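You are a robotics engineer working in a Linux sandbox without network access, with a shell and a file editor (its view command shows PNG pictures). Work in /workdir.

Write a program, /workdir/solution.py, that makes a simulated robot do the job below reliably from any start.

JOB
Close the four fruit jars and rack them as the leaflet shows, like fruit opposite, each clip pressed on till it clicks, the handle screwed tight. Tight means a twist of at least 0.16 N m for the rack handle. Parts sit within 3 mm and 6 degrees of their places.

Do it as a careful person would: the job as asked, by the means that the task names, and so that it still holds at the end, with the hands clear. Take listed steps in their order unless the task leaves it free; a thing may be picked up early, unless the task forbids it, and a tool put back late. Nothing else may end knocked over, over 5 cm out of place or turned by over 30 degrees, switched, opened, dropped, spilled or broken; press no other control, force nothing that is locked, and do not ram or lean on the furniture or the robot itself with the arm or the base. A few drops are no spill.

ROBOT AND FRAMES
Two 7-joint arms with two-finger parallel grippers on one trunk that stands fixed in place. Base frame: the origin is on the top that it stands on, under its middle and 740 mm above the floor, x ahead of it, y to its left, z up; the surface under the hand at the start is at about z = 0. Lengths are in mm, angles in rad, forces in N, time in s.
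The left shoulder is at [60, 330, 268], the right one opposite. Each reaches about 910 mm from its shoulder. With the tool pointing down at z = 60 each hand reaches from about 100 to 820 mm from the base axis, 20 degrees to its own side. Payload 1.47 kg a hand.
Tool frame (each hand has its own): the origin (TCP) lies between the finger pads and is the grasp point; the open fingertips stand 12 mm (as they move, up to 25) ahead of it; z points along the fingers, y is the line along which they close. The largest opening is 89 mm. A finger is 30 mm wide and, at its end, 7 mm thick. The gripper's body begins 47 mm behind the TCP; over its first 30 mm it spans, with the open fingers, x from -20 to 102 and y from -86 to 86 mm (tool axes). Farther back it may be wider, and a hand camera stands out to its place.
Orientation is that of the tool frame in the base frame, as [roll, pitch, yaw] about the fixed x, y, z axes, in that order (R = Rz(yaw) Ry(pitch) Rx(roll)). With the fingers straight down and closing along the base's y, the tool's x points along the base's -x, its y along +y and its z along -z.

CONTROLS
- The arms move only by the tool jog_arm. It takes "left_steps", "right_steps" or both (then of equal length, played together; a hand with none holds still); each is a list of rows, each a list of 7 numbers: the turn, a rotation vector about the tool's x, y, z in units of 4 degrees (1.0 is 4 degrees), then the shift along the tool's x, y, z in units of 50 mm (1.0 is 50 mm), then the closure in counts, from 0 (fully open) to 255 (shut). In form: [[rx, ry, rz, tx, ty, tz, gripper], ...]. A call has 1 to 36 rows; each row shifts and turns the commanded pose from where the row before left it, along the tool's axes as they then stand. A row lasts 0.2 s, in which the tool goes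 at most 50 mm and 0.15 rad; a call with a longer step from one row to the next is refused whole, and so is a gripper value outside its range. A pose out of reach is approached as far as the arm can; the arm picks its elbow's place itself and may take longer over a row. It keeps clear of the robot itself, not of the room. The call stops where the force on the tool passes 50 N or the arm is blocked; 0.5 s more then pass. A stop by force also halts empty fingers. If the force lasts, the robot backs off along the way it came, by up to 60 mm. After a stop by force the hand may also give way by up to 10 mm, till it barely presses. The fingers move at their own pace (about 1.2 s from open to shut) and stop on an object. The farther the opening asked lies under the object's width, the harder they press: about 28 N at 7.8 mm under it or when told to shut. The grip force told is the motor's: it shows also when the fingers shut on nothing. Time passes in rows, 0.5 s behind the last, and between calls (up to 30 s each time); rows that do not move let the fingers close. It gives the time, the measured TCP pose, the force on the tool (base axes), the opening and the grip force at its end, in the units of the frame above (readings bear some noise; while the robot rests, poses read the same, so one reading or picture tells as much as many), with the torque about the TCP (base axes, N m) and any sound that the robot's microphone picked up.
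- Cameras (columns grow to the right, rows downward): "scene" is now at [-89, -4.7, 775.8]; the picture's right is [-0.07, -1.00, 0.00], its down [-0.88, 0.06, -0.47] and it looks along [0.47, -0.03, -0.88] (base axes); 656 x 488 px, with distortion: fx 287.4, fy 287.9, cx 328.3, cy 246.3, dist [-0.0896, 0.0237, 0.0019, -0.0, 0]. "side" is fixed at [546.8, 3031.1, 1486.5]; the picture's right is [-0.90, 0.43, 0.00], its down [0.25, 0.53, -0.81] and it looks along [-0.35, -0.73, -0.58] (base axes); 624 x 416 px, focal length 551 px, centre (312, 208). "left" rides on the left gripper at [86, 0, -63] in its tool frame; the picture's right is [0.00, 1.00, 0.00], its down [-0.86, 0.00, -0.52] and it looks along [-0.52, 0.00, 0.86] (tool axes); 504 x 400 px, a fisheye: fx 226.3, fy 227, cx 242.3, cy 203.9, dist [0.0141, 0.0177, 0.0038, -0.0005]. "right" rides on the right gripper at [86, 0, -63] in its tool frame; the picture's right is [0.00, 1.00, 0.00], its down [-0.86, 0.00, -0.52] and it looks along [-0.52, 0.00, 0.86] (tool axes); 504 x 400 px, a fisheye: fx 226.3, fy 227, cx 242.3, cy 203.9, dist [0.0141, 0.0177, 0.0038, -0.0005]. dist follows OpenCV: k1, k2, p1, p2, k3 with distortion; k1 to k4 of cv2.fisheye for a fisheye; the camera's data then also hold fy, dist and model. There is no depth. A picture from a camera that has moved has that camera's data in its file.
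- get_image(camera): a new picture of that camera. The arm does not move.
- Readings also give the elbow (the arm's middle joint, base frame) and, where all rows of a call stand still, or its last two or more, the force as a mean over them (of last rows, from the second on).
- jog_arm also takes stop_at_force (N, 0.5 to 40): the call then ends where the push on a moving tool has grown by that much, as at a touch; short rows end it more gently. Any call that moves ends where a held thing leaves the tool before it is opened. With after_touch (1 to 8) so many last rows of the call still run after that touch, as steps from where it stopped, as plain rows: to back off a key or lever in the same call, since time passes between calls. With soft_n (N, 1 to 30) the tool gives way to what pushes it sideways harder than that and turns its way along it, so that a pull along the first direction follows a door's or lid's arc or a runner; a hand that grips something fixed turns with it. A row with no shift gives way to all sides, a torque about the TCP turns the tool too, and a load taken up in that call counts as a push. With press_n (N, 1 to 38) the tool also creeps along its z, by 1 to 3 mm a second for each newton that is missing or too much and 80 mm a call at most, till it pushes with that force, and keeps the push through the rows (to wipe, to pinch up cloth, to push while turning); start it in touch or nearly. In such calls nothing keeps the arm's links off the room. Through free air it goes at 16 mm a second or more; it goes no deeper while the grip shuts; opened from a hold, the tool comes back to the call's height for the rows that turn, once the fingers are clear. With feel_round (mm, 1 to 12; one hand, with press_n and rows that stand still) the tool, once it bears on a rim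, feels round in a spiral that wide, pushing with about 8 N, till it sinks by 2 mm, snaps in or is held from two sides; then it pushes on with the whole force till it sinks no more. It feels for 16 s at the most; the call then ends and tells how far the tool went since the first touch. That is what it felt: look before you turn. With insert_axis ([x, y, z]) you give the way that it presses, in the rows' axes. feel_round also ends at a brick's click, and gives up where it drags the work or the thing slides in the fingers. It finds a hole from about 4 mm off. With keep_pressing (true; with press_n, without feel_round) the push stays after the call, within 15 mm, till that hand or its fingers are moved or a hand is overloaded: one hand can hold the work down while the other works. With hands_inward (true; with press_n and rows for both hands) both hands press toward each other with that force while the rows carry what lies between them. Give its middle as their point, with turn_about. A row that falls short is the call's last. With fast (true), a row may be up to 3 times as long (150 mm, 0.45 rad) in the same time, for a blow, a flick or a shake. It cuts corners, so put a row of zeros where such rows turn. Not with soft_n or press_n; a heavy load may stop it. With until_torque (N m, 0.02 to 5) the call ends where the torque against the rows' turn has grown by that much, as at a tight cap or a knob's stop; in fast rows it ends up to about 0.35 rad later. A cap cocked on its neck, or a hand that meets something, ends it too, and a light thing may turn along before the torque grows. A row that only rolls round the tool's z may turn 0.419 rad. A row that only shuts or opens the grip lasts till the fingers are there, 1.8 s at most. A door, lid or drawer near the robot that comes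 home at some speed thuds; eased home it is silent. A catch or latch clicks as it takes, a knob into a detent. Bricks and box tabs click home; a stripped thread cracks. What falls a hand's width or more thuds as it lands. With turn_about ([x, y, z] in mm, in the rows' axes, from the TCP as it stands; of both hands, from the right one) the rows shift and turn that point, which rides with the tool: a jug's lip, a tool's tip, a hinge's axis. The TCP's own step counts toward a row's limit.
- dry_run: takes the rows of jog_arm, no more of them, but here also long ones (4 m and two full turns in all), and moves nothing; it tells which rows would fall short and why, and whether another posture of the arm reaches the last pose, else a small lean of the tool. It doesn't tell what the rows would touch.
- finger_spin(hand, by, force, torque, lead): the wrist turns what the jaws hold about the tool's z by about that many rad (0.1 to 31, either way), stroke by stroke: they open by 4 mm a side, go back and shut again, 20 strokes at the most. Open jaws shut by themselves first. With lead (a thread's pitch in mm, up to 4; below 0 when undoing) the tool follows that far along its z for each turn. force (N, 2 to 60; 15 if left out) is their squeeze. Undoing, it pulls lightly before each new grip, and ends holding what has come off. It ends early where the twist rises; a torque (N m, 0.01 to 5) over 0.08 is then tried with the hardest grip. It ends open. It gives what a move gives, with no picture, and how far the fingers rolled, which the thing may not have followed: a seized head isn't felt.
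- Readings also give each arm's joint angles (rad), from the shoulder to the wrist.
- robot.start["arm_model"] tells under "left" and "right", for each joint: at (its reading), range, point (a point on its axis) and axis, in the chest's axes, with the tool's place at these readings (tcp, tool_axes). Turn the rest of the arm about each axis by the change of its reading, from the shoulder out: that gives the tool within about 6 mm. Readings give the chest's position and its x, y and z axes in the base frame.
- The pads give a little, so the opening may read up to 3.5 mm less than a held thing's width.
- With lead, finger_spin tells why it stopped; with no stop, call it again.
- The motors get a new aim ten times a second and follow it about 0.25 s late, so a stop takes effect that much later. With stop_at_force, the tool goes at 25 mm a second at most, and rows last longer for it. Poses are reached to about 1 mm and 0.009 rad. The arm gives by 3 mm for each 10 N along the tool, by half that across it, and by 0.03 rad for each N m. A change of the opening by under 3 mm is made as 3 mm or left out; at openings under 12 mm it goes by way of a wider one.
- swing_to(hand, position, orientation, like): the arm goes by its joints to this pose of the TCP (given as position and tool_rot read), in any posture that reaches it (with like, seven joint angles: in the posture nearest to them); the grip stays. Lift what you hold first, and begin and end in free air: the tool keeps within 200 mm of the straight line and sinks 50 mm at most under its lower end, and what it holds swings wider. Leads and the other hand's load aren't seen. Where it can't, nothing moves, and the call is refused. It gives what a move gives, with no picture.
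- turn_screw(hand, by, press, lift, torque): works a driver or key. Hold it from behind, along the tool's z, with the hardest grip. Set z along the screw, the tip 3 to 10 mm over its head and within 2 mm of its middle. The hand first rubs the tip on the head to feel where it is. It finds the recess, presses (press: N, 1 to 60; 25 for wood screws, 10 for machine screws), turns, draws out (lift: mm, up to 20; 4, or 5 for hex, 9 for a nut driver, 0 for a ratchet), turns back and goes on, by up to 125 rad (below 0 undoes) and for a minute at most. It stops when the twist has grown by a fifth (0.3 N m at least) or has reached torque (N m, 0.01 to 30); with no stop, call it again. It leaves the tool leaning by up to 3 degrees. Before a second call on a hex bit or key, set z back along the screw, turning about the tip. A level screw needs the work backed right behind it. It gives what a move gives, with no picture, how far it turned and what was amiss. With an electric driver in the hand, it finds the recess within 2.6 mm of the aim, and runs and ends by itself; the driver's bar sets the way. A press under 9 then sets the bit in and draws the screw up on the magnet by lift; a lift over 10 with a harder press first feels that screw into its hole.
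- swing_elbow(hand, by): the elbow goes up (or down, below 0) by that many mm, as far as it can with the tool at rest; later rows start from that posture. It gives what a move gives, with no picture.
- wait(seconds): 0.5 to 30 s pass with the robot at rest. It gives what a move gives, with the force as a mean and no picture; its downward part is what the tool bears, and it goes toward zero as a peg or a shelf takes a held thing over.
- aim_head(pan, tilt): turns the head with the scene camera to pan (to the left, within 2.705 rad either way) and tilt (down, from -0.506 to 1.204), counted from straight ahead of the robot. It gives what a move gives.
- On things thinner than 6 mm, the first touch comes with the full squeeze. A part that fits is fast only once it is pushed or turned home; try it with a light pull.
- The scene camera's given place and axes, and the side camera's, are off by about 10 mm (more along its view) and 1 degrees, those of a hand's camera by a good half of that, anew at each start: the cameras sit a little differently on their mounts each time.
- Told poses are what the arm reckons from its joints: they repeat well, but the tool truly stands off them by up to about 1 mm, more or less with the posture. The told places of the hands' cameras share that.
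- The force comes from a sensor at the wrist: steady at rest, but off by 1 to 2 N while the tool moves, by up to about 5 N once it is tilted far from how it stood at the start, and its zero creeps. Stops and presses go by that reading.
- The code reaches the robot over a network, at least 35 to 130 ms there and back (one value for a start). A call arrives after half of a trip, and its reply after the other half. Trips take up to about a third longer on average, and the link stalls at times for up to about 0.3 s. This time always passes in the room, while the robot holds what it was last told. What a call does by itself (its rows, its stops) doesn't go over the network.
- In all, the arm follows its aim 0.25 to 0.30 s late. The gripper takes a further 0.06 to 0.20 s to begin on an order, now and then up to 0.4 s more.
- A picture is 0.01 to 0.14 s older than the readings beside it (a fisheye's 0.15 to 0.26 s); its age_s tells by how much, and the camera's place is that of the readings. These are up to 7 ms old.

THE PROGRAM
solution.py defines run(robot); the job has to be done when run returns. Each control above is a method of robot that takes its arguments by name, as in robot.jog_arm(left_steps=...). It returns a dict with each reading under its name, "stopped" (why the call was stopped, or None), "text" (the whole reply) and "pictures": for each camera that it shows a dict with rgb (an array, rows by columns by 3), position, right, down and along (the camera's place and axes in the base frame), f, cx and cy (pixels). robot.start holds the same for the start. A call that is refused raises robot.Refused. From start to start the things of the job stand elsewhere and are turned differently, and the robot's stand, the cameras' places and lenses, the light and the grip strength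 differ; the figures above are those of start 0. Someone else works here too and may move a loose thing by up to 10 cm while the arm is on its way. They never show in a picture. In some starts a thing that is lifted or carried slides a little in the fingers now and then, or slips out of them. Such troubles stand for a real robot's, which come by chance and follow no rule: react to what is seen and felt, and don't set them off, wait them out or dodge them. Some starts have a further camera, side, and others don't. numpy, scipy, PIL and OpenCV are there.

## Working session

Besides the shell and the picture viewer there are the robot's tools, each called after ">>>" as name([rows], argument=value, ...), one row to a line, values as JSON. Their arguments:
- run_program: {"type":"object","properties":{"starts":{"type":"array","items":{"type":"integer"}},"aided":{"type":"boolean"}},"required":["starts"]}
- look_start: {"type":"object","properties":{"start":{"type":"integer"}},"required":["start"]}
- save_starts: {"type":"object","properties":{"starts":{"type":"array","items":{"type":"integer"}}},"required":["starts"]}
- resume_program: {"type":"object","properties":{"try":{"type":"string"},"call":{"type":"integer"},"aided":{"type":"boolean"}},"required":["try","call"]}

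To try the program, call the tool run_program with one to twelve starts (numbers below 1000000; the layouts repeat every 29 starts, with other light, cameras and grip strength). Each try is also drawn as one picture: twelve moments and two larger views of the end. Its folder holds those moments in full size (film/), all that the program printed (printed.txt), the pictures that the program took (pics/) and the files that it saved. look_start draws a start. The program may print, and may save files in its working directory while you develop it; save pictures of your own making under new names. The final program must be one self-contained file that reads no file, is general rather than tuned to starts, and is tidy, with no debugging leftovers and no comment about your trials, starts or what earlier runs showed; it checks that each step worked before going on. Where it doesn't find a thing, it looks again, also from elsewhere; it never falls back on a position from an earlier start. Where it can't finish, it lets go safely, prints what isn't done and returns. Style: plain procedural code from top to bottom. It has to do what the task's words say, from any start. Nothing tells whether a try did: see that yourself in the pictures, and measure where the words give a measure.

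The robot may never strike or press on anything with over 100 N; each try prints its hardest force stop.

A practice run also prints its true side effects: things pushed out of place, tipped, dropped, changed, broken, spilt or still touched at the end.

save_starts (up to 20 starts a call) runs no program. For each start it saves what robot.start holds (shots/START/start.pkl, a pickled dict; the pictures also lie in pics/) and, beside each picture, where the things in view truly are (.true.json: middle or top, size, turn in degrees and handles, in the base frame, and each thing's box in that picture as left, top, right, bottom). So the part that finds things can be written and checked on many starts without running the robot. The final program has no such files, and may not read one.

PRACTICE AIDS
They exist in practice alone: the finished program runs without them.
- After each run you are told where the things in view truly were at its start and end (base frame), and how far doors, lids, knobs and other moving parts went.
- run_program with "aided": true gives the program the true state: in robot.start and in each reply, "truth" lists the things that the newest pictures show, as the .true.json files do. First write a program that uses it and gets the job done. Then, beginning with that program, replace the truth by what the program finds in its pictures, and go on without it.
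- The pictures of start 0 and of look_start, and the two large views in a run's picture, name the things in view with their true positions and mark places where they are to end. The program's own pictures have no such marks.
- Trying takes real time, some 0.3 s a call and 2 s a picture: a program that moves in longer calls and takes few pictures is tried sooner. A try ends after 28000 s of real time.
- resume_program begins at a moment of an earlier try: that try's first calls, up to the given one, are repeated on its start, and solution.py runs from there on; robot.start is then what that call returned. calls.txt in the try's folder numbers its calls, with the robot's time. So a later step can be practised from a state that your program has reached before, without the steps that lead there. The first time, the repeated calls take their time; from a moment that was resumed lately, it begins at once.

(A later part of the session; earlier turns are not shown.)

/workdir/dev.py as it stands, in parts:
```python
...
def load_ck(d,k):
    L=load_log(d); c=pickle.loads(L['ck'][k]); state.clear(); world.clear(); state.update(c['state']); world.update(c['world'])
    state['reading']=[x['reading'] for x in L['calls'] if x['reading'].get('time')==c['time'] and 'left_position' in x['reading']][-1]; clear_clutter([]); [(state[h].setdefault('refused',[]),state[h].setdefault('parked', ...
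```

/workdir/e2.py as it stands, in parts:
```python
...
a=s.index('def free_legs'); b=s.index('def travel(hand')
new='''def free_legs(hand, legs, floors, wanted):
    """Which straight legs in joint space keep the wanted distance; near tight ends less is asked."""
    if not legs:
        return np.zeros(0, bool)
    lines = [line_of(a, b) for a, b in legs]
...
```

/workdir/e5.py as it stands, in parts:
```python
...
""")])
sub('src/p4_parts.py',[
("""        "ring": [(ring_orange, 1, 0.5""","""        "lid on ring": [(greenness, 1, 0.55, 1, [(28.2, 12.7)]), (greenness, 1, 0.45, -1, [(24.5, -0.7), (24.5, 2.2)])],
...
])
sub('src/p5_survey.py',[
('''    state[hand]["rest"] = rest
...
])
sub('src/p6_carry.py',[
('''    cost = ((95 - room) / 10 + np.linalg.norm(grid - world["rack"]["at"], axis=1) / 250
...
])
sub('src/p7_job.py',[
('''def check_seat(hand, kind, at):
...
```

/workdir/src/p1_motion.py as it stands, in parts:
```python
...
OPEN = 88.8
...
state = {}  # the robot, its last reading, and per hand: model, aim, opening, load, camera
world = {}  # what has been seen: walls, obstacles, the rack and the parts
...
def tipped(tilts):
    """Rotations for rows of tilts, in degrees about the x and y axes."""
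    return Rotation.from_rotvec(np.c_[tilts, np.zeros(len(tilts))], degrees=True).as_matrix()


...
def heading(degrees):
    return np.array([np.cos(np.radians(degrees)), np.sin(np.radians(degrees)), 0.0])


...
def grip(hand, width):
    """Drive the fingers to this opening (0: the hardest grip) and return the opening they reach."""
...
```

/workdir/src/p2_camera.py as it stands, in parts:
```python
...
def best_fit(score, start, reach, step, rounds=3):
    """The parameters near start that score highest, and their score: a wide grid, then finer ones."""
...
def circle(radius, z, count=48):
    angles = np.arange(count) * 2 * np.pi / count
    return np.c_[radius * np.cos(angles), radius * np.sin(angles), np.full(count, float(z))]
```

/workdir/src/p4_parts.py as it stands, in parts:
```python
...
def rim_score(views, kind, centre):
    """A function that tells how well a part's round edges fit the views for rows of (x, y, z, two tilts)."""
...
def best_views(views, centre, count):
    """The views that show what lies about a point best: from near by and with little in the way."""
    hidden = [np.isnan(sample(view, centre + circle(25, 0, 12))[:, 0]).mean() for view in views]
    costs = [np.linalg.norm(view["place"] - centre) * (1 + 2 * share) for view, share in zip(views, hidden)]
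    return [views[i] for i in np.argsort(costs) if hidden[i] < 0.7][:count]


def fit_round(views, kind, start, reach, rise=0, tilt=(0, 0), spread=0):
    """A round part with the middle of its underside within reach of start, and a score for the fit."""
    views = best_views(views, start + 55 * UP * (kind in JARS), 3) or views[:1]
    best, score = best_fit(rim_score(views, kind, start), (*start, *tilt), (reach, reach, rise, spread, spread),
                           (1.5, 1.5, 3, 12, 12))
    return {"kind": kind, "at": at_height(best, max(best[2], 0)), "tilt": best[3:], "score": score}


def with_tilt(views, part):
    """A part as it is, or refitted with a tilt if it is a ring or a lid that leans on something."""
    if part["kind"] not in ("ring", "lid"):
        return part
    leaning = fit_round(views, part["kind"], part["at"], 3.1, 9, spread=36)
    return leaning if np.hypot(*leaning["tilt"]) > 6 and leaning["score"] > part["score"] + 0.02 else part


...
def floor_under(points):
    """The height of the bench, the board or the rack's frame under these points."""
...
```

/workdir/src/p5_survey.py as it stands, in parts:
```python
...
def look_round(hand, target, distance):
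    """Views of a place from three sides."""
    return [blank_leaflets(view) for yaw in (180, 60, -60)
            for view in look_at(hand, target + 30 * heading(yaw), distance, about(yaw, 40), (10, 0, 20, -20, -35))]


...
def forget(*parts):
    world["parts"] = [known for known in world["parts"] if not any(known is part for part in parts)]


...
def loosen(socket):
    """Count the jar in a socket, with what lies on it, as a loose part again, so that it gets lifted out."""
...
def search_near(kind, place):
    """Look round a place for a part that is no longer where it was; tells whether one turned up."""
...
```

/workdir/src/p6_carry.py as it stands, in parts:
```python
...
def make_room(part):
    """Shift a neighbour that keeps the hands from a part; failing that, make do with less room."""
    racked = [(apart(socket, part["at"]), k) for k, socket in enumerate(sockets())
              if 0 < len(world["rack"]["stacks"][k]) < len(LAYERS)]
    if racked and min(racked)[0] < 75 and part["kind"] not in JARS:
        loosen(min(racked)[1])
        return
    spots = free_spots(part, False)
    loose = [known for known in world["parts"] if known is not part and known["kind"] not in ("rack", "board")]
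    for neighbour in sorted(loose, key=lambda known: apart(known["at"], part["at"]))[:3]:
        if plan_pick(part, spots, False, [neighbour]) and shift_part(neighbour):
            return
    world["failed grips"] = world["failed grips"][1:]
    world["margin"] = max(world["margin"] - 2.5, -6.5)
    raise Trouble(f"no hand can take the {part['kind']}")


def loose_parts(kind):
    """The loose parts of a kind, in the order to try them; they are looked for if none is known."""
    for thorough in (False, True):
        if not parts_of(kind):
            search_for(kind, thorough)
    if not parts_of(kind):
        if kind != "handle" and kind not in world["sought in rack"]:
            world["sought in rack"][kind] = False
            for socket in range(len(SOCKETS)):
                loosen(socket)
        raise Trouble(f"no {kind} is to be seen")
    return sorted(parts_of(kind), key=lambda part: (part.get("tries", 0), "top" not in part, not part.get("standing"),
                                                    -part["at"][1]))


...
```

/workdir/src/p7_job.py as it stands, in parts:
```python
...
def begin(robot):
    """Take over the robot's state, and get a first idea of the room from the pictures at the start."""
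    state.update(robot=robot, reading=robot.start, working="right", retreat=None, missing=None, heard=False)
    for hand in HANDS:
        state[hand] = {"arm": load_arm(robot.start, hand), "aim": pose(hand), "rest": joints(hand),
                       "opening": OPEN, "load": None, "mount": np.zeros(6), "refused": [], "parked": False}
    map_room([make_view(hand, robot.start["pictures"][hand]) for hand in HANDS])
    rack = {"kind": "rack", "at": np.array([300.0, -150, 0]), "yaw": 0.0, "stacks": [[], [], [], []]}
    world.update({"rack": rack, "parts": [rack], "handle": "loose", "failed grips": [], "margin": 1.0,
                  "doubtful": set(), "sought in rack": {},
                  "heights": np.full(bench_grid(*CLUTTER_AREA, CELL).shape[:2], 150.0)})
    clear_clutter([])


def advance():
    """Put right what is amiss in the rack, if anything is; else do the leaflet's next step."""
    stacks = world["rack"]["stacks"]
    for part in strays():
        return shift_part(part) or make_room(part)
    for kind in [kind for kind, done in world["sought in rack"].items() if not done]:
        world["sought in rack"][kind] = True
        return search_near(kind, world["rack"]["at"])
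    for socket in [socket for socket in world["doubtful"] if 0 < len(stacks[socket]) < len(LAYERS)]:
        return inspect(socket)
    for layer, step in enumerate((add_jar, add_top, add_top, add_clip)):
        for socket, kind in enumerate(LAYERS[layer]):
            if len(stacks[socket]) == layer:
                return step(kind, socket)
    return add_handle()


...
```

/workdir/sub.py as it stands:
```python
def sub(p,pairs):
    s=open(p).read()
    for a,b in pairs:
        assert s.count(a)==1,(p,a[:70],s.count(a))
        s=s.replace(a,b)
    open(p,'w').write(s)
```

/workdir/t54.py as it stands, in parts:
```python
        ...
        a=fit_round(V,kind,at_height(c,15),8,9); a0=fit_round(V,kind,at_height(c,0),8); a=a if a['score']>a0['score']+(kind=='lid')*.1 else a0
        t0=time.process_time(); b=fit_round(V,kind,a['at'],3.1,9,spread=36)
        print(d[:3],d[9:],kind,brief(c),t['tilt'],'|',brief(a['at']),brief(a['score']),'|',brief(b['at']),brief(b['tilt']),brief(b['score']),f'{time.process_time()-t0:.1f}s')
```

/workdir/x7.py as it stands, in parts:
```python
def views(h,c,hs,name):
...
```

```bash
cd /workdir; cat > p_a.py <<'EOF'
from sub import sub
sub('src/p4_parts.py',[
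('''def fit_round(views, kind, start, reach, rise=0, tilt=(0, 0), spread=0):''','''def fit_round(views, kind, start, reach, rise=0, tilt=(0, 0)):'''),
('''(*start, *tilt), (reach, reach, rise, spread, spread),
                           (1.5, 1.5, 3, 12, 12))''','''(*start, *tilt), (reach, reach, rise, 0, 0), (1.5, 1.5, 3, 1, 1))'''),
('''    """A part as it is, or refitted with a tilt if it is a ring or a lid that leans on something."""
    if part["kind"] not in ("ring", "lid"):
        return part
    leaning = fit_round(views, part["kind"], part["at"], 3.1, 9, spread=36)
    return leaning if np.hypot(*leaning["tilt"]) > 6 and leaning["score"] > part["score"] + 0.02 else part
''','''    """A part as it is or, if it is a ring or a lid that leans on something, refitted with its tilt."""
    def resting(poses):
        rims = circle(26, 0, 72) @ tipped(poses[:, 2:]).transpose(0, 2, 1) + poses[:, None, :3] * (1, 1, 0)
        return np.c_[poses[:, :2], (floor_under(rims) - rims[..., 2]).max(1), poses[:, 2:]]

    if part["kind"] not in ("ring", "lid"):
        return part
    score = rim_score(best_views(views, part["at"], 3) or views[:1], part["kind"], part["at"])
    fits = [best_fit(lambda poses: score(resting(poses)), (*part["at"][:2], 0, 0), (6, 6, spread, spread), (2, 2, 7, 7))
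            for spread in (0, 42)]
    best, fit = fits[int(fits[1][1] > fits[0][1] + 0.03)]
    at = resting(best[None])[0, :3]
    return {**part, "at": at, "tilt": best[2:], "score": fit} if fit > part["score"] - 0.08 else part
''')])
sub('src/p5_survey.py',[('target + 30 * heading(yaw), distance','target - 25 * heading(yaw), distance')])
sub('src/p6_carry.py',[
('''        loosen(min(racked)[1])
        return
''','''        loosen(min(racked)[1])
        forget(part)
        world["sought"] = (part["kind"], part["at"])
        return
'''),
('''        if kind != "handle" and kind not in world["sought in rack"]:
            world["sought in rack"][kind] = False
''','''        if kind != "handle" and not world["emptied"]:
            world.update(emptied=True, sought=(kind, world["rack"]["at"]))
''')])
sub('src/p7_job.py',[
('''    for kind in [kind for kind, done in world["sought in rack"].items() if not done]:
        world["sought in rack"][kind] = True
        return search_near(kind, world["rack"]["at"])
''','''    if world["sought"]:
        sought, world["sought"] = world["sought"], None
        grip(state["working"], OPEN)
        return search_near(*sought)
'''),('"sought in rack": {},','"sought": None, "emptied": False,')])
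for f in ('dev.py','log.py'):
    s=open(f).read().replace("world.setdefault('sought in rack',{});","world.setdefault('sought',None); world.setdefault('emptied',False);"); open(f,'w').write(s)
sub('t54.py',[("b=fit_round(V,kind,a['at'],3.1,9,spread=36)","b=with_tilt(V,a)")])
EOF
python3 p_a.py; python3 t54.py 2>&1 | sed 's/\.0\+\b//g' | tail -24
```

```text
036 30 ring [271 244 2] 0 | [271.5 243.9 0] 0.82 | [271.5 243.9 0] [0 0] 0.82 1.2s
036 31 ring [268 -565 18] 0 | [268.9 -564.4 13.3] 0.64 | [269.1 -564.9 16] [0 0] 0.62 1.1s
036 31 ring [388 -284 17] 166 | [385.3 -284.7 5.3] 0.73 | [385.6 -284.6 6] [0 0] 0.73 1.2s
036 32 lid [250 58 7] 0 | [249.9 58 0] 0.76 | [249.9 58 0] [0 0] 0.76 0.8s
036 32 ring [308 -570 18] 0 | [307.4 -570 15.1] 0.70 | [307.4 -569.9 16] [0 0] 0.70 1.2s
036 33 ring [238 -382 18] 0 | [237.5 -382.4 14.1] 0.74 | [237.2 -382.5 16] [0 0] 0.74 1.2s
036 33 ring [357 -202 17] 166 | [358.5 -202.6 8.5] 0.81 | [358 -202.2 11.4] [10.4 -5.9] 0.85 1.2s
036 39 ring [399 -570 18] 0 | [399.2 -571.8 15.9] 0.68 | [399.2 -571.8 16] [0 0] 0.67 1.3s
036 39 lid [164 -200 7] 0 | [165.3 -201 0] 0.73 | [165.3 -201 0] [0 0] 0.73 0.8s
037 76 lid [165 277 7] 0 | [164 276.8 0] 0.84 | [164 276.8 0] [0 0] 0.84 0.8s
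037 76 lid [186 280 7] 0 | [185.6 279.5 0] 0.81 | [185.6 279.5 0] [0 0] 0.81 0.8s
037 80 ring [412 -70 17] 164 | [411 -71 12] 0.65 | [410.6 -70.5 15] [-18.8 7.7] 0.73 1.2s
037 82 ring [408 -555 12] 17 | [407.2 -555.5 5.7] 0.66 | [407.2 -555.5 10.8] [3.2 18.2] 0.79 1.2s
037 82 ring [401 -561 13] 12 | [400.7 -562 9] 0.73 | [400.8 -561.9 11.9] [3.5 12.8] 0.76 1.2s
```

```bash
cd /workdir; wc -l src/*.py; ls runs | tail -20
```

```text
   492 src/p1_motion.py
   164 src/p2_camera.py
   173 src/p3_room.py
   448 src/p4_parts.py
   255 src/p5_survey.py
   507 src/p6_carry.py
   302 src/p7_job.py
  2341 total
036_start34
036_start36
036_start37
036_start39
036_start42
036_start44
036_start46
036_start57
037_start69
037_start70
037_start72
037_start74
037_start76
037_start77
037_start78
037_start79
037_start80
037_start81
037_start82
037_start83
```

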